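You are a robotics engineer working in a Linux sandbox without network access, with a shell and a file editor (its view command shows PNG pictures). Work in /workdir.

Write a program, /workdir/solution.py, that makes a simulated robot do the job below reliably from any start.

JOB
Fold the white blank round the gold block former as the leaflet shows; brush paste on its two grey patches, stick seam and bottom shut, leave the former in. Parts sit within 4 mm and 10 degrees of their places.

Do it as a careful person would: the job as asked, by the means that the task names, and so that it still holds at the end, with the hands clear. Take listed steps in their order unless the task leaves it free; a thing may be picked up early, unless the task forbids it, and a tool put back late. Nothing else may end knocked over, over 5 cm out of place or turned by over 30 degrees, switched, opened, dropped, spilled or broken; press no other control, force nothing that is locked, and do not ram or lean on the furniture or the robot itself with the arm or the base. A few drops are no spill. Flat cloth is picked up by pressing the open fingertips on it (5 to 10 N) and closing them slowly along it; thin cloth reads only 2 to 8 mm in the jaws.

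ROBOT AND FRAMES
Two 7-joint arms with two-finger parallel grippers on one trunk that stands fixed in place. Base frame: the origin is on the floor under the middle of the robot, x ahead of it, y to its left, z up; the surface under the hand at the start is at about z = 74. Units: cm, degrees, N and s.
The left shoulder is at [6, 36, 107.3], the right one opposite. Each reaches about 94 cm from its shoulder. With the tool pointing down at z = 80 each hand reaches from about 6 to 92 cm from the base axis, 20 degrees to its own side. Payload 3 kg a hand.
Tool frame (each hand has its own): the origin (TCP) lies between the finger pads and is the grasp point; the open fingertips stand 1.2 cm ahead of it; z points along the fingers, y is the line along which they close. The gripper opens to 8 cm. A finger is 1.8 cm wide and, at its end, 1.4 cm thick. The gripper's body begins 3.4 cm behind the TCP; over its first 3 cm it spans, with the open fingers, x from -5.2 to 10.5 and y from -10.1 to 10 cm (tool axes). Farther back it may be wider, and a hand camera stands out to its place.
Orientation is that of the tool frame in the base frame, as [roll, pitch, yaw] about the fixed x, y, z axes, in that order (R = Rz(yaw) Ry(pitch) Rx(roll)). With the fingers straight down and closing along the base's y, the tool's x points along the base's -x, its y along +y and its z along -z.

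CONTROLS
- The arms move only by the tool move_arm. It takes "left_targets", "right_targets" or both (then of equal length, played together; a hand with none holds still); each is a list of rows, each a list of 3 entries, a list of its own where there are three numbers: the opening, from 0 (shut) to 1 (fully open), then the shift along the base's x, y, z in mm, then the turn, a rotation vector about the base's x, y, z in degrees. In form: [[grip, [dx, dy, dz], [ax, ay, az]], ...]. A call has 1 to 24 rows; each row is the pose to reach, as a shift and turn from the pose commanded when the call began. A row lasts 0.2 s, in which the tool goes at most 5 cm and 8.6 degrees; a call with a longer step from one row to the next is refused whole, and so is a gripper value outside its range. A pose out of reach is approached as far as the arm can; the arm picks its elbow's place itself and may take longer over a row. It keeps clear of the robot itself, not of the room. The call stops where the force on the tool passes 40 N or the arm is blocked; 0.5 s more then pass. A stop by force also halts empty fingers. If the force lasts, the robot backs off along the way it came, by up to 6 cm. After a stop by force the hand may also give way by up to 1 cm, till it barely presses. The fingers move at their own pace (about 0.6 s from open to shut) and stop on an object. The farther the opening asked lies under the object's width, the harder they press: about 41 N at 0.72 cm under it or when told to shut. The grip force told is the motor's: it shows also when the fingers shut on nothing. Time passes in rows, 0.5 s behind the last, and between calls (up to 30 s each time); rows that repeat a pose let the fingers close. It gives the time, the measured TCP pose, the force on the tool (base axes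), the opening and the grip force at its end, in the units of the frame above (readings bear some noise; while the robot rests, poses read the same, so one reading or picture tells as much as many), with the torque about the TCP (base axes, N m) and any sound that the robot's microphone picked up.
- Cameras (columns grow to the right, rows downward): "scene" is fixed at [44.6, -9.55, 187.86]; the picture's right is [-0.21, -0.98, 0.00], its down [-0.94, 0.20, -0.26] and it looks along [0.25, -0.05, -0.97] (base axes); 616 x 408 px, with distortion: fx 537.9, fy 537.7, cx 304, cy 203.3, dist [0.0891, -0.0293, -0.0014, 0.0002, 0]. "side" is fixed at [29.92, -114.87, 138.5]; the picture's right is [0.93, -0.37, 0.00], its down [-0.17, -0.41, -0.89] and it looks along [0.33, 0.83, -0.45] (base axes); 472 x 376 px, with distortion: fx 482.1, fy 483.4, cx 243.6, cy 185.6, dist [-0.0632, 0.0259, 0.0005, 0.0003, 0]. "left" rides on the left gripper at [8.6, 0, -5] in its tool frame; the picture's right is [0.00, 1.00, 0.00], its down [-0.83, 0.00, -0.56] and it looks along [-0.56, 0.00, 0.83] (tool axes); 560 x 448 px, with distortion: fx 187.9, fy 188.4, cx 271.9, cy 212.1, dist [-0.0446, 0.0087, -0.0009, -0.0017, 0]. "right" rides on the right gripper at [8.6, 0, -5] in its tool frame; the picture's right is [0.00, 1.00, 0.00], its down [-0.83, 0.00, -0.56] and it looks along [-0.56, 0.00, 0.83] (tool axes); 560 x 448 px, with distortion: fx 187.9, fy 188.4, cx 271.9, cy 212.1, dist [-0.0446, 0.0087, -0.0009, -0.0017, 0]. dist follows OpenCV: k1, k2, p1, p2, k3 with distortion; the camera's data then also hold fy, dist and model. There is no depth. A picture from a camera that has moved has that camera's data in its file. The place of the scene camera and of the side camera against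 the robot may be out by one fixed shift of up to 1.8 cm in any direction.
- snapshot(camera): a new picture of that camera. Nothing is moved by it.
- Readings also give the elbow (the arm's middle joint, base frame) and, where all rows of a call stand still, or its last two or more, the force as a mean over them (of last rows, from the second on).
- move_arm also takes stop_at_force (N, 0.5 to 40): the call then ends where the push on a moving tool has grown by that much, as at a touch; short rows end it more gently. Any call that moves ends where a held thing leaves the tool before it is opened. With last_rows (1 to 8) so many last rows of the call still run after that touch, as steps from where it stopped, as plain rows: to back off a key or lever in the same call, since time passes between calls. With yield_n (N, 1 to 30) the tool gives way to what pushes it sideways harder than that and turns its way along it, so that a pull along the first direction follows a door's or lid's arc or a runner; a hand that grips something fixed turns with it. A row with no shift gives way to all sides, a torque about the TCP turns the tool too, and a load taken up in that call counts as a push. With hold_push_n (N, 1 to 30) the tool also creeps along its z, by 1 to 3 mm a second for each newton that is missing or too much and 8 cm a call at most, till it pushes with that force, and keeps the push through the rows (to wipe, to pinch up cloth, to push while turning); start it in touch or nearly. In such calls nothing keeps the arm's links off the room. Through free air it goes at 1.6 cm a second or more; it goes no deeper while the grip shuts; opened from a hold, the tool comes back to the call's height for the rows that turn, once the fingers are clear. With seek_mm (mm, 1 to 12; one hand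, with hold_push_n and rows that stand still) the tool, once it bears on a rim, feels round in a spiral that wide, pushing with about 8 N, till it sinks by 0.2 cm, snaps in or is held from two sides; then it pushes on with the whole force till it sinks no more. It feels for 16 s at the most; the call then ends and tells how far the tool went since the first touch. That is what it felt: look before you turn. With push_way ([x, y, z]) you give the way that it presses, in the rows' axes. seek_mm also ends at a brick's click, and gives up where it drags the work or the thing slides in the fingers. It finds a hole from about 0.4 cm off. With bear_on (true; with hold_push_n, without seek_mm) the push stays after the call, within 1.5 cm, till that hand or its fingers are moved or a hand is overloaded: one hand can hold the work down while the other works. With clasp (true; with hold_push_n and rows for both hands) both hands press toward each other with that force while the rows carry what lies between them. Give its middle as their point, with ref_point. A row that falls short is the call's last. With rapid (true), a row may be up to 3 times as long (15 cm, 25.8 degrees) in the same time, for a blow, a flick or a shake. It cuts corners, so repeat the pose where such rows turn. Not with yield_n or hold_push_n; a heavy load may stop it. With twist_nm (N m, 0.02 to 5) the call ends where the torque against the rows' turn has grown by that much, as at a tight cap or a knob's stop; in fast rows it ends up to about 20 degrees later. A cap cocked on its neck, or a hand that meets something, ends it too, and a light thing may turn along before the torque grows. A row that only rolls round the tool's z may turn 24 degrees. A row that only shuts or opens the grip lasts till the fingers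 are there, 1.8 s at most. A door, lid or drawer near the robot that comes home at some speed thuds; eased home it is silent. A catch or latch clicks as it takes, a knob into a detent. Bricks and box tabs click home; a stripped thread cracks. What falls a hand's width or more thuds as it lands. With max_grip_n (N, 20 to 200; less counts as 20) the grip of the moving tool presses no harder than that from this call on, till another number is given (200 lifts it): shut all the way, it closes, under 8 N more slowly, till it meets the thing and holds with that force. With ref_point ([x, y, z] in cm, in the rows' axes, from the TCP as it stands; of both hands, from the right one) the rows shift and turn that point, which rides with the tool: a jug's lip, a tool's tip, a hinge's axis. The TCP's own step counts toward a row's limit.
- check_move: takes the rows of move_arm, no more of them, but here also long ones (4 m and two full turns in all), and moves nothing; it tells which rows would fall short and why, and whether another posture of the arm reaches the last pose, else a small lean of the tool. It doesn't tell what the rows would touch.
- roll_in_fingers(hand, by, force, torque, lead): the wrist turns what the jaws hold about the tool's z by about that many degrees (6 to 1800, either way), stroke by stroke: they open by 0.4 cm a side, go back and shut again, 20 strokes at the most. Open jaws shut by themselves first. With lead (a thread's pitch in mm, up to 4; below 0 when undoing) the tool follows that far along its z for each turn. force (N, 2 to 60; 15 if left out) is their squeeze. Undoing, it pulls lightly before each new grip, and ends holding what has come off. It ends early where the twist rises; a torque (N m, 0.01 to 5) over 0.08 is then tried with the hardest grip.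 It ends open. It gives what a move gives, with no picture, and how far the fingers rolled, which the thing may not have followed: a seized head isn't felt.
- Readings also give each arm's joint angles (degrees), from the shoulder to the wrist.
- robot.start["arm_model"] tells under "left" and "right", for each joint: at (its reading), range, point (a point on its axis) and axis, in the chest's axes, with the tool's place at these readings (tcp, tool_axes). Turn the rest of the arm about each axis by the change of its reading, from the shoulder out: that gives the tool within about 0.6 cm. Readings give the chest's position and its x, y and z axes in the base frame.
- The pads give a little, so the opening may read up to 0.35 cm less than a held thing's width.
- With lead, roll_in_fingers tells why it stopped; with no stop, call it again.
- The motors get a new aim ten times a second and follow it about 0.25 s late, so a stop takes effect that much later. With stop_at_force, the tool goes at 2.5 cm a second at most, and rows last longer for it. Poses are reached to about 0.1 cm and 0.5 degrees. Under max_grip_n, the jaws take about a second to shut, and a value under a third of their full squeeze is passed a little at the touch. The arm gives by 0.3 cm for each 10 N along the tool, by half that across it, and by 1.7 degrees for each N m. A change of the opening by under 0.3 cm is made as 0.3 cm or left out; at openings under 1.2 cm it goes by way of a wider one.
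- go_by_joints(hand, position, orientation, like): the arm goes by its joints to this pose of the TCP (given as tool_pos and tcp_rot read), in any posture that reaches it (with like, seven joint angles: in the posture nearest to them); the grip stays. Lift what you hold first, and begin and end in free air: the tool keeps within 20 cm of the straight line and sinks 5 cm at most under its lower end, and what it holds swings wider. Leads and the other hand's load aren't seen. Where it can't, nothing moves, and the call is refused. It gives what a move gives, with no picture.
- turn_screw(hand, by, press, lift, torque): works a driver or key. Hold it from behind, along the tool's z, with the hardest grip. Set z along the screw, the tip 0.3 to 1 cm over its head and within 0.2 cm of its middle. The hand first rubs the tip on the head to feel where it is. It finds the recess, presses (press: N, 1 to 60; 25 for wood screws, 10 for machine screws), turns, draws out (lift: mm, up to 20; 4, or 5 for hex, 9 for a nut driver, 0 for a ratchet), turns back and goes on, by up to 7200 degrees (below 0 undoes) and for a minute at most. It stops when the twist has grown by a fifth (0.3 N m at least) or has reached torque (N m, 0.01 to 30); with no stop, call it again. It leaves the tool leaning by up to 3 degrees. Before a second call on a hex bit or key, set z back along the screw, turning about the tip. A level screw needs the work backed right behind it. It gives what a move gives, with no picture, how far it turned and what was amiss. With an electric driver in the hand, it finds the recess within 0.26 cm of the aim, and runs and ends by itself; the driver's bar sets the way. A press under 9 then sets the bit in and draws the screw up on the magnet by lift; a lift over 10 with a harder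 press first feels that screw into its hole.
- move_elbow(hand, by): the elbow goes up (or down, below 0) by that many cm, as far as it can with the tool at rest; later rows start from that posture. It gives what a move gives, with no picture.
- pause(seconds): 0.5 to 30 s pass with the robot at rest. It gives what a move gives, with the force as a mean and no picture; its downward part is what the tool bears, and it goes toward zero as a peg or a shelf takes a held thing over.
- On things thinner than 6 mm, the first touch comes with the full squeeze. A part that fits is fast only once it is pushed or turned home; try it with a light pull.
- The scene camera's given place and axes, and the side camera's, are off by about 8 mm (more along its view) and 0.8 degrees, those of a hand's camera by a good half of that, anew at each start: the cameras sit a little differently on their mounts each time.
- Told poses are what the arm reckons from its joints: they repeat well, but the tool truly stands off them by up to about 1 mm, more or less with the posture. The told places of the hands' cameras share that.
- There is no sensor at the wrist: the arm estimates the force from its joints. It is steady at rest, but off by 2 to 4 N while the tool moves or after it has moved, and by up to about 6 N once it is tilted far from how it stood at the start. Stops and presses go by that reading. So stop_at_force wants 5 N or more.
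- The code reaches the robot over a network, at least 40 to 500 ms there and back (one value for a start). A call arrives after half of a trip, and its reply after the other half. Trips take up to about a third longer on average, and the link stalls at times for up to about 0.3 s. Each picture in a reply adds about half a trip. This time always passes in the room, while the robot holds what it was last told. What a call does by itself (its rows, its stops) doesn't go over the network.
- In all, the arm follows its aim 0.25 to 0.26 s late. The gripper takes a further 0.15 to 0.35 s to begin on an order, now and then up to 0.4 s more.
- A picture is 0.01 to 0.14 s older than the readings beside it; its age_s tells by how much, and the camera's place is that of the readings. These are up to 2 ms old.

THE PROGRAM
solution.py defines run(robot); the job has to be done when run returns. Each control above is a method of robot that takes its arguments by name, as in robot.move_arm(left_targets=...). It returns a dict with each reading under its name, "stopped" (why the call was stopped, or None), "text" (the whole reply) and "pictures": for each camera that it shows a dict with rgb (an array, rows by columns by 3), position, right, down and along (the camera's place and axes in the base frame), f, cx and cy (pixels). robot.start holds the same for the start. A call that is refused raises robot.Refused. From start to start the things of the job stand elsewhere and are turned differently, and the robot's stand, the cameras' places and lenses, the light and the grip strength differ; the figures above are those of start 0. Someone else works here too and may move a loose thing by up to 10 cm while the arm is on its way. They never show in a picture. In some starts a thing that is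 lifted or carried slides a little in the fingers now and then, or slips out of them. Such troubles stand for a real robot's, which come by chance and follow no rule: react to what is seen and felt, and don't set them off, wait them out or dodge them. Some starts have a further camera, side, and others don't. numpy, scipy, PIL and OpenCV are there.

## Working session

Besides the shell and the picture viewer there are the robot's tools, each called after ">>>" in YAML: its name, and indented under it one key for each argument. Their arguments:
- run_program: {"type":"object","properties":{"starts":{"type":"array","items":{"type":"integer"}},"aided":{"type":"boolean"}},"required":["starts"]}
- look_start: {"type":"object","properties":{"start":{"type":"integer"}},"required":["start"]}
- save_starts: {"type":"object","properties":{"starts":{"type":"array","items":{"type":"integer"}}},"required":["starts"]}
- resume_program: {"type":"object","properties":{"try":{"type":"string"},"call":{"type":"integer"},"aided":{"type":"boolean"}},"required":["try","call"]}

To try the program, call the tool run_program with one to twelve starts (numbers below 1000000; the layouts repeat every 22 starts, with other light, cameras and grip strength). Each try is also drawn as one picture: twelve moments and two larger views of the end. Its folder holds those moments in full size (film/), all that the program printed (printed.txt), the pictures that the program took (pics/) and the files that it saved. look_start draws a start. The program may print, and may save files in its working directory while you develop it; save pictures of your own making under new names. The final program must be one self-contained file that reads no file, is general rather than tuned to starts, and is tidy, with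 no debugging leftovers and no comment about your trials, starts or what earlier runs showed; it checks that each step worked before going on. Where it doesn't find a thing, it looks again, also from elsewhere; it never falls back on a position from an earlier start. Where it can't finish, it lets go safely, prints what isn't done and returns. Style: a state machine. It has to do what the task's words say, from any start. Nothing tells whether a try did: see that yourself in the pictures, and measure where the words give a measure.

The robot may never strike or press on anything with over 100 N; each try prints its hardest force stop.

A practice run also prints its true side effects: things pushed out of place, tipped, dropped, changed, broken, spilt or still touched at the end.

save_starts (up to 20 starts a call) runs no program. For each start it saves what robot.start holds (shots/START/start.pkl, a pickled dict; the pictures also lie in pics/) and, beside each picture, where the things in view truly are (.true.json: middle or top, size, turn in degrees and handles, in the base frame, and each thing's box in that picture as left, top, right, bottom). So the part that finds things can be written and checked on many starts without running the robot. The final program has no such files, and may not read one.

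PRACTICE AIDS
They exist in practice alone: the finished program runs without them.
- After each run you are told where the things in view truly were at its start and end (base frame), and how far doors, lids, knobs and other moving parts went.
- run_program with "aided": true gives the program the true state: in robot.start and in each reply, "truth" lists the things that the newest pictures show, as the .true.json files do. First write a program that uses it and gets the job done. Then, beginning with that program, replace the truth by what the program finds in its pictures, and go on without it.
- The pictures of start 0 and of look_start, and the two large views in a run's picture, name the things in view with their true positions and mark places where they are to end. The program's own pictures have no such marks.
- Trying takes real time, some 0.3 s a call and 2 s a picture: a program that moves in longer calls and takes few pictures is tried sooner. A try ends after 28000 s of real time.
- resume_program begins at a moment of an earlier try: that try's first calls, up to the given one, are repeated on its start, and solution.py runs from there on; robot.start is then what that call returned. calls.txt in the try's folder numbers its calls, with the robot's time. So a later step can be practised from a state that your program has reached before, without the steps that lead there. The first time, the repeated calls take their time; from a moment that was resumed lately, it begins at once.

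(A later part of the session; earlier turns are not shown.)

```bash
cd /workdir; cat src/a_geometry.py src/b_models.py src/c_vision.py
```

```text
"""Fold a block-bottom paper bag round its former and paste it shut.

The job is a state machine (class Job). When all goes well, its states run in this order:

    survey                                  find the blank, the former and the pot; map the bare table
    choose, slide_blank, slide_former,
        relay, seat                         set the former on the back panel; draw both within reach of both hands
    let_dry, take_brush, stroke, dip,
        check_paste                         paste the two grey patches and put the brush back
    fold_wall, fold_front, press_seam       close the tube
    fold_tucks, fold_inner, fold_outer,
        press_bottom, inspect               close the bottom
    finish                                  get the hands clear and report

A state whose check fails raises Setback. The hands then retreat, and the job goes on from a new look: survey,
find_brush (with move_brush and lift_brush, for a fallen brush) or review. Each state may be entered only so often.

Things are found by laying models of them on their edges in the pictures of the hand cameras.
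Units are cm, degrees, N and s.
"""
import time
from collections import Counter
from itertools import combinations

import cv2
import numpy as np
from scipy import ndimage
from scipy.spatial.transform import Rotation

# ---------------------------------------------------------------- geometry

TABLE = 74.0
HANDS = ('left', 'right')


def sind(a):
    return np.sin(np.radians(a))


def cosd(a):
    return np.cos(np.radians(a))


def wrap(a):
    return (a + 180) % 360 - 180


def near(a, ref):
    """The angle equal to a, modulo a full turn, that lies nearest to ref."""
    return ref + wrap(a - ref)


def norm(v):
    return np.linalg.norm(v, axis=-1)


def rx(a):
    return np.array([[1, 0, 0], [0, cosd(a), -sind(a)], [0, sind(a), cosd(a)]])


def ry(a):
    return np.array([[cosd(a), 0, sind(a)], [0, 1, 0], [-sind(a), 0, cosd(a)]])


def rz(a):
    return np.array([[cosd(a), -sind(a), 0], [sind(a), cosd(a), 0], [0, 0, 1]])


def tool(az, tilt=0, roll=0):
    """Tool axes: camera toward azimuth az, fingers down but leaning to az by tilt, to az + 90 by roll."""
    return rz(az) @ ry(-tilt) @ rx(roll + 180)


def tool_angles(axes):
    """The inverse of tool."""
    az, pitch, roll = Rotation.from_matrix(axes @ rx(180)).as_euler('ZYX', degrees=True)
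    return np.array([az, -pitch, roll])


class Frame:
    """A place on the table: origin and yaw."""

    def __init__(self, x, y, yaw):
        self.xy, self.yaw = np.array([x, y], float), yaw

    def __call__(self, points):
        return np.asarray(points, float) @ rz(self.yaw).T + np.r_[self.xy, TABLE]

    def local(self, points):
        return (np.asarray(points, float) - np.r_[self.xy, TABLE]) @ rz(self.yaw)

    def moved(self, x, y, turn=0):
        return Frame(*self((x, y, 0))[:2], self.yaw + turn)

    def offset(self, other):
        """Where another frame lies in this one: x, y, turn."""
        return np.r_[self.local(other((0, 0, 0)))[:2], wrap(other.yaw - self.yaw)]

    def pose(self, point, az, tilt=0, at=(0, 0, 0), bank=0):
        """The hand pose [x, y, z, az, tilt, roll] that puts the tool's point `at` on a point of this frame.

        bank turns the hand about the frame's x.
        """
        axes = rz(self.yaw) @ rx(bank) @ tool(az, tilt)
        return np.r_[self(point) - axes @ at, tool_angles(axes)]


BASE = Frame(0, 0, 0)


# ---------------------------------------------------------------- models of the things
#
# A model is a list of (kind, corners) with flat, convex faces. The blank's frame has its origin in
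# the middle of the back panel's bottom crease, x toward the front panel and y toward the open end.
# The former's frame lies under its middle, y toward the red band.

WOOD, PLAIN, PAPER, GOLD, BLUE, MARK = range(6)
HALF, LENGTH, HEIGHT = 5.0, 16.25, 5.66
HOME, FORMER_HALF, BRIDGE = 10.3, 10.0, 2.6
CAP, SHANK, HANDLE = 2.2, 5.2, 1.73
CREASES = ('right', 'front', 'left', 'seam', 'right_tuck', 'left_tuck', 'inner', 'outer')
PATCHES = ('seam', 'bottom')
OPEN = np.array([3.6, 8.1, 11, 22, 24, 24, 21.5, 25.5])


def rectangle(x0, x1, y0, y1, z=0.0):
    return np.array([[x0, y0, z], [x1, y0, z], [x1, y1, z], [x0, y1, z]], float)


def prism(kind, side, top, foot):
    low = top * [1, 1, 0] + [0, 0, foot]
    return [(kind, top)] + [(side, np.array([top[i - 1], top[i], low[i], low[i - 1]])) for i in range(len(top))]


def disc(radius, z, n=16):
    a = np.arange(n) * 360 / n
    return np.c_[radius * cosd(a), radius * sind(a), np.full(n, z)]


def panel_axes(angles):
    """Origin and axes of the back, right side, front, left side and seam flap."""
    back = (np.array([0, 0, 0.04]), np.eye(3))
    chain = [back]
    for sign, width, a, b in ((1, 5.63, *angles[:2]), (-1, 5.49, *angles[2:4])):
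        origin, axes = back[0] + [sign * HALF, 0, 0], ry(-sign * a)
        chain += [(origin, axes), (origin + axes @ [sign * width, 0, 0], ry(-sign * (a + b)))]
    return chain


def flap_axes(panel, x, y, angle):
    return panel[0] + panel[1] @ [x, y, 0], panel[1] @ rx(-angle)


def on(part, points):
    return part[0] + np.asarray(points, float) @ part[1].T


def blank_model(angles=OPEN):
    back, right, front, left, seam = panel_axes(angles)
    faces = [(PAPER, on(back, rectangle(-HALF, HALF, 0, LENGTH))),
             (PAPER, on(right, rectangle(0, 5.63, 0.26, LENGTH))),
             (PAPER, on(front, rectangle(0, 9.88, 0.13, LENGTH))),
             (PAPER, on(left, rectangle(-5.49, 0, 0.26, LENGTH))),
             (PAPER, on(seam, [[0, 0.5, 0], [0, LENGTH, 0], [-2.78, LENGTH, 0], [-2.78, 1.5, 0]])),
             (MARK, on(front, rectangle(7.6, 9.38, 1.75, 15.3, 0.02)))]
    flaps = ((right, 2.81, 0.26, 2.65, 1.15, 3.36), (left, -2.75, 0.26, 2.65, 1.15, 3.36),
             (front, 4.95, 0.13, 4.95, 2.4, 3.97), (back, 0, 0, 5, 2.4, 4.18))
    for (panel, x, y, foot, tip, length), angle in zip(flaps, angles[4:]):
        flap = flap_axes(panel, x, y, angle)
        faces.append((PAPER, on(flap, [[-foot, 0, 0], [foot, 0, 0], [tip, -length, 0], [-tip, -length, 0]])))
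    return faces + [(MARK, on(flap, rectangle(-1.95, 1.95, -3.67, -2.15, 0.02)))]


BAND = rectangle(-4.9, 4.9, 7.28, 8.58, 5.31)


def former_model(_=None):
    marks = (rectangle(1.28, 4.05, -3.22, 3.22, 5.31), rectangle(-4.05, -1.28, -3.22, 3.22, 5.31), BAND)
    return prism(GOLD, PLAIN, rectangle(-4.9, 4.9, -FORMER_HALF, FORMER_HALF, 5.3), 0) + [(MARK, m) for m in marks]


def pot_model(_=None):
    return (prism(PLAIN, PLAIN, disc(2.7, 5, 8), 0) + prism(BLUE, BLUE, disc(2.2, 6.6), 6.2)
            + prism(PLAIN, PLAIN, disc(0.9, 12.4, 8), 6.6))


def open_pot_model(_=None):
    return prism(PAPER, PAPER, disc(2.85, 4.7), 0.1) + prism(PAPER, PAPER, disc(2.1, 6.2), 4.7)


def brush_model(how):
    """The brush points along x; `how` is its cap's height, and its tip's rise in tens of degrees."""
    faces = (prism(BLUE, BLUE, disc(CAP, 0.2), -0.2) + [(BLUE, disc(CAP, -0.2))] + [(GOLD, disc(HANDLE / 2, -6, 8))]
             + prism(GOLD, GOLD, disc(HANDLE / 2, -0.2, 8), -6) + prism(PLAIN, PLAIN, disc(0.55, SHANK, 6), 0.2))
    return [(kind, corners @ ry(90 - 10 * how[1]).T + [0, 0, how[0]]) for kind, corners in faces]


class Thing:
    """A model with its state (x, y, yaw and its own angles), the angles expected and the doubt in them."""

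    def __init__(self, name, model, kind, angles=()):
        self.name, self.model, self.kind = name, model, kind
        self.round = model in (pot_model, open_pot_model)
        self.state = np.r_[0.0, 0.0, 0.0, angles]
        self.angles = np.array(angles, float)
        self.doubt = np.full(len(angles), 1.5)

    @property
    def frame(self):
        return Frame(*self.state[:3])

    def put(self, frame):
        self.state[:3] = *frame.xy, frame.yaw

    def faces(self):
        return [(kind, self.frame(corners)) for kind, corners in self.model(self.state[3:])]

    def corners(self, state):
        return Frame(*state[:3])(np.vstack([corners for _, corners in self.model(state[3:])]))


class Brush(Thing):
    def __init__(self):
        super().__init__('brush', brush_model, BLUE, (0, 0))

    @property
    def cap(self):
        return self.frame((0, 0, self.state[3]))

    @property
    def axis(self):
        """The way from the cap to the tip."""
        return rz(self.state[2]) @ ry(-10 * self.state[4])[:, 0]

    def place(self, cap, yaw, rise):
        self.angles = np.array([cap[2] - TABLE, rise / 10])
        self.state = np.r_[cap[:2], yaw, self.angles]


# ---------------------------------------------------------------- vision

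# The mix of red, green and blue that grows on stepping onto each kind from a lower one.
TELL = np.array([[0, 0, 0], [0, 0, 0], [0, 0, 1], [0, 1, -1], [-1, 0, 1], [0, -1, 0]], float)
CELL = 0.5
GRID_X, GRID_Y = np.meshgrid(np.arange(20, 115, CELL), np.arange(-75, 55, CELL), indexing='ij')


def cell(xy):
    """Index into the table grid."""
    index = np.rint((np.asarray(xy)[..., :2] - [GRID_X[0, 0], GRID_Y[0, 0]]) / CELL).astype(int)
    return tuple(np.moveaxis(np.clip(index, 0, np.array(GRID_X.shape) - 1), -1, 0))


def cast(faces, origin, rays):
    """Kind of the first face that each ray meets, and how many ray lengths away it is."""
    kinds, depths = np.full(len(rays), WOOD), np.full(len(rays), np.inf)
    for kind, corners in faces:
        normal = np.cross(corners[1] - corners[0], corners[2] - corners[1])
        depth = (corners[0] - origin) @ normal / (rays @ normal + 1e-12)
        inward = np.cross(normal, np.roll(corners, -1, 0) - corners)
        inside = ((origin + depth[:, None] * rays) @ inward.T >= (corners * inward).sum(1)).all(1)
        hit = inside & (depth > 0) & (depth < depths)
        kinds[hit], depths[hit] = kind, depth[hit]
    return kinds, depths


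class Eye:
    """What is known of a hand camera: its colour gains and how it sits off its told place."""

    def __init__(self):
        self.gains = None
        self.mount = np.zeros(6)
        self.calibrated = False


class View:
    """One picture of a hand camera, sorted into kinds by colour."""

    def __init__(self, picture, eye):
        self.eye = eye
        self.position = np.array(picture['position'], float)
        self.axes = np.array([picture[k] for k in ('right', 'down', 'along')], float)
        self.focal = np.array([picture['f'], picture.get('fy', picture['f'])])
        self.centre = np.array([picture['cx'], picture['cy']])
        self.dist = picture.get('dist', [0] * 5)
        self.rgb = picture['rgb'].astype(np.float32)
        self.last_row = self.centre[1] + 0.24 * self.focal[1]
        if eye.gains is None:
            eye.gains = self.balance()
        self.rgb = np.minimum(self.rgb * eye.gains, 255 * eye.gains.min()).astype(np.float32)
        self.light = 128 * (self.rgb / 128) ** 2.2
        r, g, b = np.moveaxis(np.log(cv2.GaussianBlur(self.rgb, (0, 0), 0.8) + 2), -1, 0)
        u, v = r - g, g - b
        self.masks = {WOOD: (u > 0.14) & (u < 0.8) & (u - v > 0.02) & (g < np.log(150)),
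                      PAPER: (abs(u) < 0.16) & (abs(v) < 0.2) & (g > np.log(105)),
                      GOLD: (v - u > 0.29) & (u < 0.33) & (u > -0.1),
                      BLUE: b - r > 0.35}

    def balance(self):
        """Gains that give the table top its own colour."""
        pixels = self.rgb[:int(self.last_row):3, ::3].reshape(-1, 3) + 2
        u, v = np.log(pixels[:, 0] / pixels[:, 1]), np.log(pixels[:, 1] / pixels[:, 2])
        wood = (u > 0.2) & (u > v)
        if wood.mean() < 0.05:
            return np.ones(3)
        return np.exp([0.42 - np.median(u[wood]), 0, np.median(v[wood]) - 0.23])

    def local(self, points, mount=None):
        mount = self.eye.mount if mount is None else mount
        p = (points - self.position) @ self.axes.T - mount[:3]
        return p + np.cross(np.radians(mount[3:]), p)

    @property
    def origin(self):
        return self.position + self.eye.mount[:3] @ self.axes

    def project(self, points, mount=None):
        p = self.local(points, mount)
        x, y = np.moveaxis(p[..., :2] / np.maximum(p[..., 2:], 1e-3), -1, 0)
        k1, k2, p1, p2, k3 = self.dist
        r2 = x * x + y * y
        radial = 1 + r2 * (k1 + r2 * (k2 + r2 * k3))
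        bent = np.stack([x * radial + 2 * p1 * x * y + p2 * (r2 + 2 * x * x),
                         y * radial + 2 * p2 * x * y + p1 * (r2 + 2 * y * y)], -1)
        return np.where(r2[..., None] < 6, bent * self.focal + self.centre, -1e3)

    def shows(self, pixels):
        """Whether pixels lie in the picture and clear of the hand's own fingers."""
        return ((pixels > 3) & (pixels < [self.rgb.shape[1] - 4, self.last_row])).all(-1)

    def sample(self, image, pixels):
        flat = pixels.astype(np.float32).reshape(len(pixels), -1, 2)
        values = cv2.remap(image.astype(np.float32), flat, None, cv2.INTER_LINEAR, borderMode=cv2.BORDER_REPLICATE)
        return values.reshape(pixels.shape[:-1] + image.shape[2:])

    def share(self, kind, points):
        """How far each point looks like a kind, 0 to 1; NaN where it is out of view."""
        pixels = self.project(points)
        return np.where(self.shows(pixels), self.sample(self.masks[kind], pixels), np.nan)

    def plan(self, kind, height=0.0):
        """The same over the table grid, at a height above the table."""
        return self.share(kind, np.dstack([GRID_X, GRID_Y, np.full(GRID_X.shape, TABLE + height)]))

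    def caps(self):
        """The ray to each blue patch, as long as it would be if the patch were the brush's cap."""
        matrix = np.array([[self.focal[0], 0, self.centre[0]], [0, self.focal[1], self.centre[1]], [0, 0, 1]])
        mask = self.masks[BLUE][:int(self.last_row)].astype(np.uint8)
        found = []
        for contour in cv2.findContours(mask, cv2.RETR_EXTERNAL, cv2.CHAIN_APPROX_SIMPLE)[0]:
            if cv2.arcLength(contour, True) > 30:
                flat = cv2.undistortPoints(contour.astype(float), matrix, np.array(self.dist, float))[:, 0]
                rays = np.c_[flat, np.ones(len(flat))] @ self.axes
                rays /= norm(rays)[:, None]
                a, b = rays[list(np.unravel_index(np.argmin(rays @ rays.T), (len(rays),) * 2))]
                found.append((a + b) * CAP / norm(a - b))
        return found

    def edges(self, thing, others, reach):
        """Look for a thing's edges within `reach` cm of where they are expected.

        Gives the edge points as mixes of the model's corners, their normals in the picture, the
        offsets along these at which edges were met, and which points had one.
        """
        own = thing.faces()
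        corners = np.vstack([c for _, c in own])
        mixes, ways, first = [], [], 0
        for _, face in own:
            for i in range(len(face)):
                a, b = first + i, first + (i + 1) % len(face)
                n = int(np.ceil(norm(corners[b] - corners[a]) / 0.8))
                t = (np.arange(n) + 0.5) / n
                mix = np.zeros((n, len(corners)))
                mix[:, a], mix[:, b] = 1 - t, t
                mixes.append(mix)
                ways.append(np.tile(corners[b] - corners[a], (n, 1)))
            first += len(face)
        mix, way = np.vstack(mixes), np.vstack(ways)
        points = mix @ corners
        rays = points - self.origin
        across = np.cross(rays, way)
        across *= (1.5 * norm(rays) / self.focal[0] / (norm(across) + 1e-9))[:, None]
        faces = own + [f for other in others for f in other.faces()]
        ahead, behind = (cast(faces, self.origin, rays + s * across)[0] for s in (1, -1))
        kind = np.maximum(ahead, behind)
        just = [cast(faces, self.origin, rays + s * 0.02 * across) for s in (1, -1)]
        pixels = self.project(points)
        keep = ((ahead != behind) & (kind > PLAIN) & (just[0][0] == ahead) & (just[1][0] == behind)
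                & (np.minimum(just[0][1], just[1][1]) > 0.997) & self.shows(pixels))
        if not keep.any():
            return mix[keep], np.zeros((0, 2)), np.zeros(0), np.zeros(0, bool)
        mix, points, pixels, kind = mix[keep], points[keep], pixels[keep], kind[keep]
        along = self.project(points + 0.001 * way[keep]) - pixels
        along /= norm(along)[:, None] + 1e-12
        normal = along[:, ::-1] * [1, -1]
        onto = self.project(points + across[keep] * np.sign(ahead - behind)[keep, None]) - pixels
        normal *= np.sign((normal * onto).sum(1))[:, None]
        span = max(2.5, reach * self.focal[0] / np.median(norm(rays)))
        t = np.arange(-np.ceil(span) - 1, np.ceil(span) + 1.1, 0.5)
        line = pixels[:, None] + t[:, None] * normal[:, None]
        colours = np.mean([self.sample(self.light, line + s * along[:, None]) for s in (-1, 0, 1)], 0)
        profile = ndimage.gaussian_filter1d((colours * TELL[kind][:, None]).sum(-1), 1.5, order=1) * 2
        best = 2 + np.argmax((profile * np.exp(-0.5 * (t / span) ** 2))[:, 2:-2], 1)
        a, b, c = (profile[np.arange(len(best)), best + i] for i in (-1, 0, 1))
        shift = t[best] + 0.5 * np.clip(0.5 * (a - c) / np.minimum(a - 2 * b + c, -1e-6), -1, 1)
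        return mix, normal, (pixels * normal).sum(1) + shift, b > 4


def fit(thing, views, others=(), reaches=(0.8, 0.4, 0.2), calibrate=False):
    """Lay a thing's model on its edges in the views; with calibrate, their camera's mount too.

    Gives, for each view, the share of the expected edge points that were met, and their number.
    """
    eye, n = views[0].eye, len(thing.state)
    expected = np.r_[thing.state[:3], thing.angles, np.zeros(6)]
    spread = np.r_[5, 5, 20, thing.doubt, 0.3, 0.3, 0.6, [0.3] * 3]
    free = n + 6 * calibrate
    for reach in reaches:
        found = [view.edges(thing, others, reach) for view in views]
        met = np.concatenate([f[3] for f in found])

        def misses(p):
            corners, mount = thing.corners(p[:n]), p[n:] if calibrate else None
            return np.concatenate([(view.project(mix @ corners, mount) * normal).sum(1) - offset
                                   for view, (mix, normal, offset, _) in zip(views, found)])

        p = np.r_[thing.state, eye.mount]
        miss = misses(p)
        slope = np.array([misses(p + 0.01 * d) - miss for d in np.eye(n + 6)[:free]]).T / 0.01
        step = np.zeros(free)
        for scale in np.geomspace(0.6 + 5 * reach, 0.5 + reach, 6):
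            weight = met / (1 + ((miss + slope @ step) / scale) ** 2) / scale ** 2
            step = -np.linalg.solve(slope.T * weight @ slope + np.diag(spread[:free] ** -2.0),
                                    slope.T * weight @ miss + ((p - expected) / spread ** 2)[:free])
        p[:free] += step
        thing.state, eye.mount = p[:n], p[n:]
    close = abs(miss + slope @ step) < (1.0 if calibrate or eye.calibrated else 1.5)
    good = np.split(met & close, np.cumsum([len(f[3]) for f in found])[:-1])
    return np.array([g.sum() / max(len(g), 1) for g in good]), np.array([len(g) for g in good])


def mean_share(shares):
    """The mean over views of shares that may be out of view."""
    shares = np.array(shares)
    return (np.nansum(shares, 0) + 0.03) / (np.isfinite(shares).sum(0) + 0.1)


def candidates(thing, views, count=4):
    """The places on the table that look most like a thing: rows of x, y, yaw."""
    faces = thing.model(thing.angles)
    r = int(max(norm(corners[:, :2]).max() for _, corners in faces) / CELL) + 5
    x, y = np.mgrid[-r:r + 1, -r:r + 1] * CELL
    above = np.array([0, 0, 1e4])
    kinds, depths = cast(faces, above, np.c_[x.ravel(), y.ravel(), np.zeros(x.size)] - above)
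    top = kinds.reshape(x.shape) == thing.kind
    gap, nearest = ndimage.distance_transform_edt(~top, return_indices=True)
    ring = (gap > 0) & (gap < 3.5)
    heights = ((1 - depths) * above[2]).reshape(x.shape)[tuple(nearest)]
    yaws = [0] if thing.round else np.arange(0, 360, 6)
    turns = [cv2.getRotationMatrix2D((r, r), float(yaw), 1) for yaw in yaws]
    scores = 0
    for level in np.unique(heights[top] // 1):
        layer = heights // 1 == level
        plan = mean_share([view.plan(thing.kind, heights[layer & top].mean()) for view in views]).astype(np.float32)
        template = (layer * (top / top.sum() - ring / ring.sum())).astype(np.float32)
        scores = scores + np.array([cv2.filter2D(plan, -1, cv2.warpAffine(template, m, x.shape)) for m in turns])
    peaks = np.argwhere(scores == ndimage.maximum_filter(scores, 9, mode='wrap'))
    peaks = peaks[np.argsort(-scores[tuple(peaks.T)])[:count]]
    return [(GRID_X[i, j], GRID_Y[i, j], yaws[k]) for k, i, j in peaks]


def search(thing, views, others=(), guesses=()):
    """Find a thing at a guessed frame or anywhere else in the views. Gives the share of its edges that were met."""
    best, best_state = 0, thing.state.copy()
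    for place in candidates(thing, views) + [(*frame.xy, frame.yaw) for frame in guesses]:
        thing.state = np.r_[place, thing.angles]
        for view in views:
            (share,), (number,) = fit(thing, [view], others, (2, 1.2, 0.6, 0.3))
            score = share * number / (number + 4)
            if score > best:
                best, best_state = score, thing.state.copy()
    thing.state = best_state
    if thing.kind == GOLD:
        band = np.c_[np.linspace(-4, 4, 9), np.tile(BAND.mean(0)[1:], (9, 1))]
        gold = [np.mean(mean_share([view.share(GOLD, thing.frame(band * [1, s, 1])) for view in views]))
                for s in (1, -1)]
        if gold[0] > gold[1]:
            thing.put(thing.frame.moved(0, 0, 180))
    return best


def standing_out(view, lines):
    """How much the colour on each line of points differs from that on both sides of it."""
    aside = np.cross(lines[:, -1:] - lines[:, :1], lines - view.origin)
    aside *= 1.6 / norm(aside)[..., None]
    left, middle, right = (view.sample(view.rgb, view.project(lines + s * aside)) for s in (-1, 0, 1))
    return (np.minimum(norm(middle - left), norm(middle - right)) * view.shows(view.project(lines))).mean(1)


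def search_brush(brush, views, others):
    """Find the brush, however it lies, by its cap and then its handle. Gives the share of its edges that were met."""
    yaws, rises = np.mgrid[0:360:6, -47:60:10].reshape(2, -1)
    axes = np.c_[cosd(yaws) * cosd(rises), sind(yaws) * cosd(rises), sind(rises)]
    best, best_state, tried = 0, brush.state, []
    for (a, ray_a), (b, ray_b) in combinations([(view.origin, ray) for view in views for ray in view.caps()], 2):
        lengths = np.linalg.lstsq(np.c_[ray_a, -ray_b], b - a, rcond=None)[0]
        ends = np.array([a + lengths[0] * ray_a, b + lengths[1] * ray_b])
        cap = ends.mean(0)
        if (abs(lengths - 1).max() > 0.3 or norm(ends[0] - ends[1]) > 1.2 or not 1.2 < cap[2] - TABLE < 9
                or any(norm(cap - other) < 1 for other in tried)):
            continue
        tried.append(cap)
        lines = cap + axes[:, None] * np.r_[-5.5:-1.9:0.5, 2:4.1:0.5][:, None]
        contrast = sum(standing_out(view, lines) for view in views) * (lines[..., 2].min(1) > TABLE)
        i = np.argmax(contrast)
        for yaw, rise in ((yaws[i], rises[i]), (yaws[i] + 180, -rises[i])):
            brush.place(cap, yaw, rise)
            fit(brush, views, others, (1.2, 0.8, 0.5))
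            brush.angles = brush.state[3:]
            shares, numbers = fit(brush, views, others, (0.5, 0.3, 0.2))
            score = shares @ numbers / (numbers.sum() + 10)
            if score > best:
                best, best_state = score, brush.state
    brush.state = best_state
    return best


def bared(blank, view, creases, angle):
    """The share of table seen in the part of a view that the blank would hide only with these creases at an angle."""
    def drawn(angles):
        mask = np.zeros(view.rgb.shape[:2], np.uint8)
        for _, corners in blank.model(angles):
            cv2.fillConvexPoly(mask, np.rint(view.project(blank.frame(corners))).astype(np.int32), 1)
        return mask > 0
    angles = blank.state[3:]
    part = drawn(np.where(np.isin(CREASES, creases), angle, angles)) & ~drawn(angles)
    return view.masks[WOOD][part].sum() / max(part.sum(), 1)


def paste_cover(blank, view, patch):
    """The share of a grey patch's length that shows the paste, which is as light as the paper."""
    corners = [c for kind, c in blank.faces() if kind == MARK][PATCHES.index(patch)]
    across, along = sorted((corners[1] - corners[0], corners[3] - corners[0]), key=norm)
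    line = corners.mean(0) + np.linspace(-0.4, 0.4, 25)[:, None] * along
    grey = view.rgb[..., 0]
    inside = view.sample(grey, view.project(line[:, None] + np.linspace(-0.25, 0.25, 7)[:, None] * across))
    beside = view.sample(grey, view.project(line[:, None] + np.array([[-0.7], [0.7]]) * across))
    return np.mean(inside.max(1) > 0.88 * np.median(beside.max(1)))
```

```bash
cd /workdir; cat src/d_arms.py src/e_layout.py
```

```text
# ---------------------------------------------------------------- arms
#
# A hand pose is [x, y, z, az, tilt, roll]; openings are in cm.

SHOULDER = {'left': np.array([6, 36, 107.3]), 'right': np.array([6, -36, 107.3])}
PARK = {'left': (32, 46, 106, 180, 0, 0), 'right': (32, -42, 106, 180, 0, 0)}
OTHER = {'left': 'right', 'right': 'left'}
OUTWARD = {'left': 1, 'right': -1}
WRIST_RANGE = 158
ROW = 0.2
UP = np.eye(6)[2]


class Setback(Exception):
    """A step did not go as planned."""


def bearing(hand, point):
    dx, dy = np.asarray(point)[:2] - SHOULDER[hand][:2]
    return np.degrees(np.arctan2(dy, dx))


def mid_azimuth(hand, point, tilt=0):
    """The hand's azimuth at a point with its wrist in the middle of its range."""
    return bearing(hand, point) + 180 - (45 - max(tilt, 0) / 2) * OUTWARD[hand]


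def spare_reach(hand, pose):
    """How much farther the arm could comfortably stretch at a pose."""
    axis = tool(*pose[3:])[:, 2]
    wrist = pose[:3] - 20.7 * axis - SHOULDER[hand]
    return 70.5 - np.hypot(wrist @ axis, norm(wrist - (wrist @ axis) * axis) - 8.8)


def reachable(hand, pose):
    return spare_reach(hand, pose) > 0 and abs(wrap(pose[3] - mid_azimuth(hand, pose, pose[4]))) < WRIST_RANGE


def within_reach(hand, pose):
    """The pose, drawn back toward the shoulder as far as needed."""
    pose = np.array(pose, float)
    while spare_reach(hand, pose) < 2:
        pose[:2] -= cosd(bearing(hand, pose)), sind(bearing(hand, pose))
    return pose


def turn_between(a, b):
    return Rotation.from_matrix(tool(*b[3:]) @ tool(*a[3:]).T).as_rotvec(degrees=True)


class Path:
    """The rows that one hand is to play: poses, each with an opening."""

    def __init__(self, hand, pose, opening):
        self.hand, self.pose, self.opening, self.rows = hand, pose, opening, []

    def to(self, *goals, step=4.5, opening=None):
        """Go on through poses (or points) in rows of at most `step` cm and 8 degrees."""
        self.opening = self.opening if opening is None else opening
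        for goal in goals:
            goal = np.r_[goal, self.pose[len(goal):]]
            middle = mid_azimuth(self.hand, goal, goal[4])
            goal[3] = near(goal[3], self.pose[3] if abs(wrap(goal[3] - self.pose[3])) < 15 else middle)
            way = goal - self.pose
            turn = np.hypot(abs(way[3]) + abs(way[5]), way[4])
            n = max(1, int(np.ceil(max(norm(way[:3]) / step, turn / 8) - 1e-6)))
            self.rows += [(self.pose + way * i / n, self.opening) for i in range(1, n + 1)]
            self.pose = goal
        return self

    def by(self, shift, step=3.0):
        return self.to(self.pose[:3] + shift, step=step)

    def rise(self, height, step=3.0):
        """Go straight up to a height above the table, unless higher already."""
        return self.by((0, 0, max(0, TABLE + height - self.pose[2])), step)

    def stay(self, seconds=ROW, opening=None):
        return self.to(*[self.pose] * round(seconds / ROW), opening=opening)

    def after(self, other):
        """Stand still until another path has been played as far as it goes now."""
        return self.stay(ROW * (len(other.rows) - len(self.rows)))


class Arms:
    """Moves the hands to absolute poses and keeps the newest readings."""

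    def __init__(self, robot):
        self.robot, self.reply = robot, robot.start
        self.pose = {h: np.array([0, 0, 0, mid_azimuth(h, self.reply[h + '_tool_pos']), 0, 0]) for h in HANDS}
        self.opening = {h: min(8.0, self.width(h)) for h in HANDS}
        for hand in HANDS:
            self.sync(hand)

    @property
    def time(self):
        return self.reply['time']

    def width(self, hand):
        return self.reply[hand + '_width']

    def holds(self, hand):
        return self.opening[hand] == 0 and self.width(hand) > 0.15

    def force(self, hand):
        return np.array(self.reply[hand + '_wrist_force'])

    def measured(self, hand):
        axes = Rotation.from_euler('xyz', self.reply[hand + '_tcp_rot'], degrees=True).as_matrix()
        az, tilt, roll = tool_angles(axes)
        return np.r_[self.reply[hand + '_tool_pos'], near(az, self.pose[hand][3]), tilt, roll]

    def error(self, hand):
        """How far a hand stands off its commanded pose, in cm and in degrees."""
        measured = self.measured(hand)
        return np.array([norm((measured - self.pose[hand])[:3]), norm(turn_between(measured, self.pose[hand]))])

    def sync(self, hand):
        self.pose[hand] = self.measured(hand)

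    def path(self, hand):
        return Path(hand, self.pose[hand], self.opening[hand])

    def play(self, *paths, **options):
        """Play paths together. Tells whether a stop at a touch, if asked for, ended them."""
        total, done = max(len(path.rows) for path in paths), 0
        plan = {path.hand: path.stay(ROW * (total - len(path.rows))).rows for path in paths}
        while done < total:
            n = min(24, total - done)
            while any(abs(pose - self.pose[hand])[3:].sum() > 150
                      for hand, rows in plan.items() for pose, _ in rows[done:done + n]):
                n -= 1
            targets = {hand + '_targets': [[opening / 8, ((pose - self.pose[hand])[:3] * 10).tolist(),
                                            turn_between(self.pose[hand], pose).tolist()]
                                           for pose, opening in rows[done:done + n]]
                       for hand, rows in plan.items()}
            self.reply = self.robot.move_arm(**targets, **options)
            done += n
            for hand, rows in plan.items():
                self.pose[hand], self.opening[hand] = rows[done - 1]
            stopped = self.reply['stopped']
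            if stopped or any((self.error(hand) > (1.5, 6)).any() for hand in plan):
                for hand in plan:
                    self.sync(hand)
                if stopped and 'stop_at_force' in options and 'left the tool' not in stopped:
                    return True
                raise Setback('the move ended early: ' + (stopped or 'it fell short'))
        return False

    def settle(self, *paths):
        """Play paths through free air, and take out what the arms are off by at the end."""
        self.play(*paths)
        astray = [path for path in paths if (self.error(path.hand) > (0.07, 0.4)).any()]
        for path in astray:
            self.sync(path.hand)
        if astray:
            self.play(*[self.path(path.hand).to(path.pose).stay() for path in astray])

    def move(self, hand, *goals, step=4.5, opening=None, **options):
        return self.play(self.path(hand).to(*goals, step=step, opening=opening), **options)

    def shift(self, hand, by, step=3.0):
        self.play(self.path(hand).by(by, step))

    def rise(self, hand, height):
        if self.pose[hand][2] < TABLE + height - 0.1:
            self.play(self.path(hand).rise(height))

    def grip(self, hand, opening):
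        self.play(self.path(hand).stay(0.8, opening))

    def touch(self, hand, by):
        """Creep along a shift until the hand meets something. Tells whether it did."""
        return self.play(self.path(hand).by(by, 0.12), stop_at_force=7)

    def wait(self, seconds):
        self.reply = self.robot.pause(seconds=seconds)

    def travel(self, hand, pose):
        """Go to an upright pose, high over the table, and arrive with the elbow up and the wrist unwound."""
        pose, middle = np.array(pose, float), mid_azimuth(hand, pose)
        pose[3] = near(pose[3], middle)
        stretch = norm(pose[:3] - SHOULDER[hand]) - 55
        like = [-OUTWARD[hand] * bearing(hand, pose), 1.4 * stretch, 0, 124 - 1.9 * stretch, 0, 55,
                OUTWARD[hand] * (pose[3] - middle) - 45]
        orientation = Rotation.from_matrix(tool(*pose[3:])).as_euler('xyz', degrees=True)
        try:
            self.reply = self.robot.go_by_joints(hand=hand, position=pose[:3].tolist(),
                                                 orientation=orientation.tolist(), like=np.array(like).tolist())
        except self.robot.Refused:
            self.move(hand, pose)
        else:
            self.pose[hand] = pose
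            self.sync(hand)

    def park(self, hand):
        if norm((self.pose[hand] - PARK[hand])[:3]) > 1:
            self.rise(hand, 22)
            self.travel(hand, PARK[hand])


# ---------------------------------------------------------------- room on the table

GRASP = 4.65
SEAT = HOME + 0.15
CENTROID = np.array([3.8, 7, 0])
FOLD_YAW = 90
WALL_HAND, FRONT_HAND = 'right', 'left'
BRUSH_HAND = 'right'
SIDE = {WALL_HAND: -1, FRONT_HAND: 1}
# The fingertips' edges on the camera's side and on the other, in tool axes.
UPPER, LOWER = np.array([0.9, 0, 1.2]), np.array([-0.9, 0, 1.2])


def outline(corners, spacing=1.5):
    return np.vstack([np.linspace(a, b, int(norm(b - a) / spacing) + 1, endpoint=False)
                      for a, b in zip(corners, np.roll(corners, -1, 0))])


def hull(faces):
    points = np.vstack([corners for _, corners in faces])
    return points[cv2.convexHull(points[:, :2].astype(np.float32), returnPoints=False).ravel()]


def depth_inside(mask):
    return (ndimage.distance_transform_edt(mask) - ndimage.distance_transform_edt(~mask)) * CELL


def covered(corners):
    """The cells of the table grid under a convex outline."""
    mask = np.zeros(GRID_X.shape, np.uint8)
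    cv2.fillConvexPoly(mask, np.array(cell(corners)[::-1], np.int32).T.copy(), 1)
    return mask > 0


def shadow(thing, view):
    """The cells that a thing hides from a view."""
    rays = thing.corners(thing.state) - view.origin
    return covered(hull([(WOOD, view.origin + rays * (TABLE - view.origin[2]) / rays[:, 2:])]))


BLANK_RIM = outline(hull(blank_model()))
FORMER_RIM = outline(hull(former_model()))
LOADED_RIM = np.vstack([BLANK_RIM, FORMER_RIM + [0, HOME, 0]])
BACK_RIM = outline(rectangle(-HALF, HALF, 0, LENGTH))
BRUSH_RIM = outline(rectangle(-7, 6, -3, 3))
LIFTING_AREA = np.mgrid[-17:4:8j, -11:11:9j, 0:1].reshape(3, -1).T
FINGERS_AREA = np.vstack([BLANK_RIM, outline(rectangle(-23, 25, 3, 9)), outline(rectangle(-14, 14, -12, 0))])
HANDS_AREA = np.mgrid[-22:22:15j, -14:17:10j, 0:1].reshape(3, -1).T
WRISTS_AREA = np.mgrid[-18:18:13j, -21:-14:4j, 0:1].reshape(3, -1).T


def holding(frame, side, lift=0.0):
    """The pose that holds a former standing at a frame; side says which end the camera is over."""
    return frame.pose((0, 0, GRASP + lift), 90 * side)


def pinching(frame, side, lift=0.0):
    """The pose that holds a brush, lying at a frame, by the top of its cap."""
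    return frame.pose((0, 0, CAP + 2.45 + lift), 90 * side)


def lifting(frame):
    """The pose that takes a brush, lying at a frame, by its handle."""
    return frame.pose((-3.4, 0, 1.6), 180, -18)


def finger(frame, hand, point, tilt=45, az=0, at=UPPER, edge=0.0, bank=0):
    """The pose that puts a fingertip on a point of the blank's frame, each hand from its own side.

    az turns the hand to come from the bag's bottom; edge is how far the touching point lies
    from the tool's middle, along the jaws' line toward the open end.
    """
    if hand == WALL_HAND:
        return frame.pose(point, az, tilt, at + [0, -edge, 0], bank)
    return frame.pose(point, 180 - az, tilt, at + [0, edge, 0], bank)


def tucking(frame, hand, x, y, z=3.1, tilt=55):
    """The pose that brings one finger of the open hand to the tuck on its side."""
    return finger(frame, hand, (SIDE[hand] * x, y, z), tilt, 42, edge=5.35)


def sides(hand, *frames):
    """The ways in which a hand can hold a former at all of these frames."""
    return [side for side in (1, -1) if all(reachable(hand, holding(frame, side)) for frame in frames)]


def between(a, b, n):
    """n frames on the straight way from frame a to frame b, turning about the blank's centroid."""
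    start, end = a(CENTROID)[:2], b(CENTROID)[:2]
    return [about(start + (end - start) * t, a.yaw + (b.yaw - a.yaw) * t) for t in np.arange(1, n + 1) / n]


def about(centroid, yaw):
    return Frame(*(centroid - (rz(yaw) @ CENTROID)[:2]), yaw)


def crowding(clearances, wanted):
    return np.sum(np.maximum(0, wanted - np.asarray(clearances)) ** 2)


class Layout:
    """Where the table is bare, not counting the blank and the former, and what follows from that."""

    def __init__(self, views, blank, former, pot):
        self.blank, self.former, self.pot = blank, former, pot
        bare, taken, hidden = (np.zeros(GRID_X.shape, bool) for _ in range(3))
        for view in views:
            behind = ndimage.binary_dilation(shadow(blank, view) | shadow(former, view), iterations=4)
            wood = view.plan(WOOD)
            bare |= wood > 0.5 if view.eye.calibrated else ndimage.binary_erosion(wood > 0.5, iterations=3)
            taken |= (wood <= 0.5) & ~behind
            hidden |= behind
        bare |= hidden & ~taken
        bare = ndimage.binary_opening(ndimage.binary_closing(bare, iterations=2), iterations=3)
        pieces, _ = ndimage.label(bare)
        bare = pieces == pieces[cell(blank.frame(CENTROID))]
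        bare &= ~covered(pot.frame(disc(3, 0)))
        before_edge = (np.cumsum(bare, 0) == 0) & bare.any(0)
        self.table, self.room = depth_inside(bare), depth_inside(bare | before_edge)
        spots = [Frame(x, y, FOLD_YAW) for x in range(50, 63) for y in range(-7, 8)]
        self.site = min(spots, key=self.site_cost)

    def clearance(self, frame, rim, things=()):
        """How far a rim at a frame stays from whatever is on the table, the given things included."""
        points = frame(rim)
        gaps = [self.room[cell(points)].min()]
        for thing in things:
            edge = hull(thing.faces())[:, :2].astype(np.float32)
            gaps += [-cv2.pointPolygonTest(edge, (float(x), float(y)), True) for x, y, _ in points]
        return min(gaps)

    def support(self, frame, rim):
        return self.table[cell(frame(rim))].min()

    def site_cost(self, site):
        """The fingers need bare table, the hands like it, and the arm on the pot's side wants room."""
        beside_pot = -site.local(self.pot.frame((0, 0, 0)))[0]
        margins = [spare_reach(hand, tucking(site, hand, 4, -1)) for hand in HANDS]
        margins += [self.support(site, BACK_RIM), self.clearance(site, FINGERS_AREA)]
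        gaps = self.clearance(site, HANDS_AREA), self.clearance(site, WRISTS_AREA)
        return (4 * crowding(margins, 2) + 0.1 * crowding(gaps, 3) + 0.5 * crowding(beside_pot, 34)
                + 0.3 * norm(site.xy - (56, -1)))

    def at_site(self, frame, slack=1.0):
        return abs(wrap(frame.yaw - FOLD_YAW)) < 5 * slack and norm(frame.xy - self.site.xy) < 2 * slack

    def loadable(self, frame, margin=0.0):
        """Whether the right hand can set the former on a blank that lies at a frame."""
        seat = frame.moved(0, HOME)
        return (spare_reach('right', holding(seat, 1)) > margin
                and self.clearance(seat, FORMER_RIM[FORMER_RIM[:, 1] > 5]) > 1.2 + margin)

    def blank_shift(self):
        """The easiest slide that makes the blank loadable."""
        frame = self.blank.frame
        shifts = [r * np.array([cosd(a), sind(a)]) for r in range(3, 19, 2) for a in range(0, 360, 15)]

        def cost(shift):
            way = [Frame(*(frame.xy + shift * t), frame.yaw) for t in (0.25, 0.5, 0.75, 1)]
            gaps = [self.clearance(f, BLANK_RIM, [self.former]) for f in way]
            return norm(shift) + 4 * crowding(gaps, 2) + 500 * (not self.loadable(way[-1], 2))
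        return min(shifts, key=cost)

    def former_spot(self, cost, turns=(0,)):
        """The cheapest place for the former, clear of the rest, from which it can go on."""
        frame = self.former.frame
        spots = [Frame(x, y, frame.yaw + turn) for x in range(38, 80, 3) for y in range(-25, 25, 3) for turn in turns]
        best, best_cost = None, 400
        for spot, least in sorted(((s, norm(frame.offset(s) * [1, 1, 0.1])) for s in spots), key=lambda pair: pair[1]):
            if least < best_cost:
                total = least + cost(spot) + 4 * crowding(
                    [self.clearance(spot, FORMER_RIM, [self.blank]), self.support(spot, FORMER_RIM) + 2], 3)
                if total < best_cost:
                    best, best_cost = spot, total
        if best is None:
            raise Setback('there is no room for the former')
        return best

    def lift_cost(self, frame):
        """How awkward it is to take a brush that lies at a frame by its handle."""
        pose = lifting(frame)
        from_shoulder = norm((pose - 20 * tool(*pose[3:])[:, 2] @ np.eye(3, 6))[:2] - SHOULDER[BRUSH_HAND][:2])
        if not reachable(BRUSH_HAND, pose) or from_shoulder < 30:
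            return 500
        return 4 * crowding(self.clearance(frame, LIFTING_AREA, [self.blank, self.former, self.pot]), 1)

    def brush_spot(self, frame, hand, side):
        """Cost and frame of the best place to lay down a brush that now lies at a frame."""
        def cost(spot):
            if not reachable(hand, pinching(spot, side)):
                return 1000
            return (norm(spot.xy - frame.xy) + 5 * max(self.lift_cost(spot.moved(0, 0, turn)) for turn in (-12, 12))
                    + 20 * crowding(self.support(spot, BRUSH_RIM), 4))
        spots = [Frame(x, y, yaw) for x in range(44, 77, 4) for y in range(-36, 9, 4)
                 for yaw in (0, 45, 90, 135, 180, 315)]
        return min(((cost(spot), spot) for spot in spots), key=lambda pair: pair[0])

    def drag_way(self, side):
        """Cost and frames of the best way to the site for the blank under the held former.

        It slides to a roomy place, turns there as far as the wrist allows and slides on.
        """
        start = self.blank.frame
        first, last = (holding(f.moved(0, HOME), side) for f in (start, self.site))
        az = near(first[3], mid_azimuth('right', first))
        limits = mid_azimuth('right', last) + np.array([-1, 1]) * (WRIST_RANGE - 6) - az
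        needed = wrap(FOLD_YAW - start.yaw)
        turn, left_over = min(((np.clip(t, *limits), abs(t - np.clip(t, *limits)))
                               for t in (needed, needed - 360 * np.sign(needed))), key=lambda pair: pair[1])
        end = about(self.site(CENTROID)[:2], start.yaw + turn)
        options = []
        for pivot in self.site(CENTROID)[:2] + np.mgrid[-3:16:3, -15:10:3].reshape(2, -1).T:
            before, after = about(pivot, start.yaw), about(pivot, end.yaw)
            lengths = norm(before.xy - start.xy), norm(end.xy - after.xy)
            way = (between(start, before, int(lengths[0] / 2) + 1) + between(before, after, int(abs(turn) / 6) + 1)
                   + between(after, end, int(lengths[1] / 2) + 1))
            gaps = [min(self.clearance(f, LOADED_RIM), self.support(f, BACK_RIM) + 3) for f in way]
            options.append((crowding(gaps, 4) + 0.3 * sum(lengths), way))
        cost, way = min(options, key=lambda option: option[0])
        return cost + 0.05 * abs(turn) + 20 * (left_over > 3), way
```

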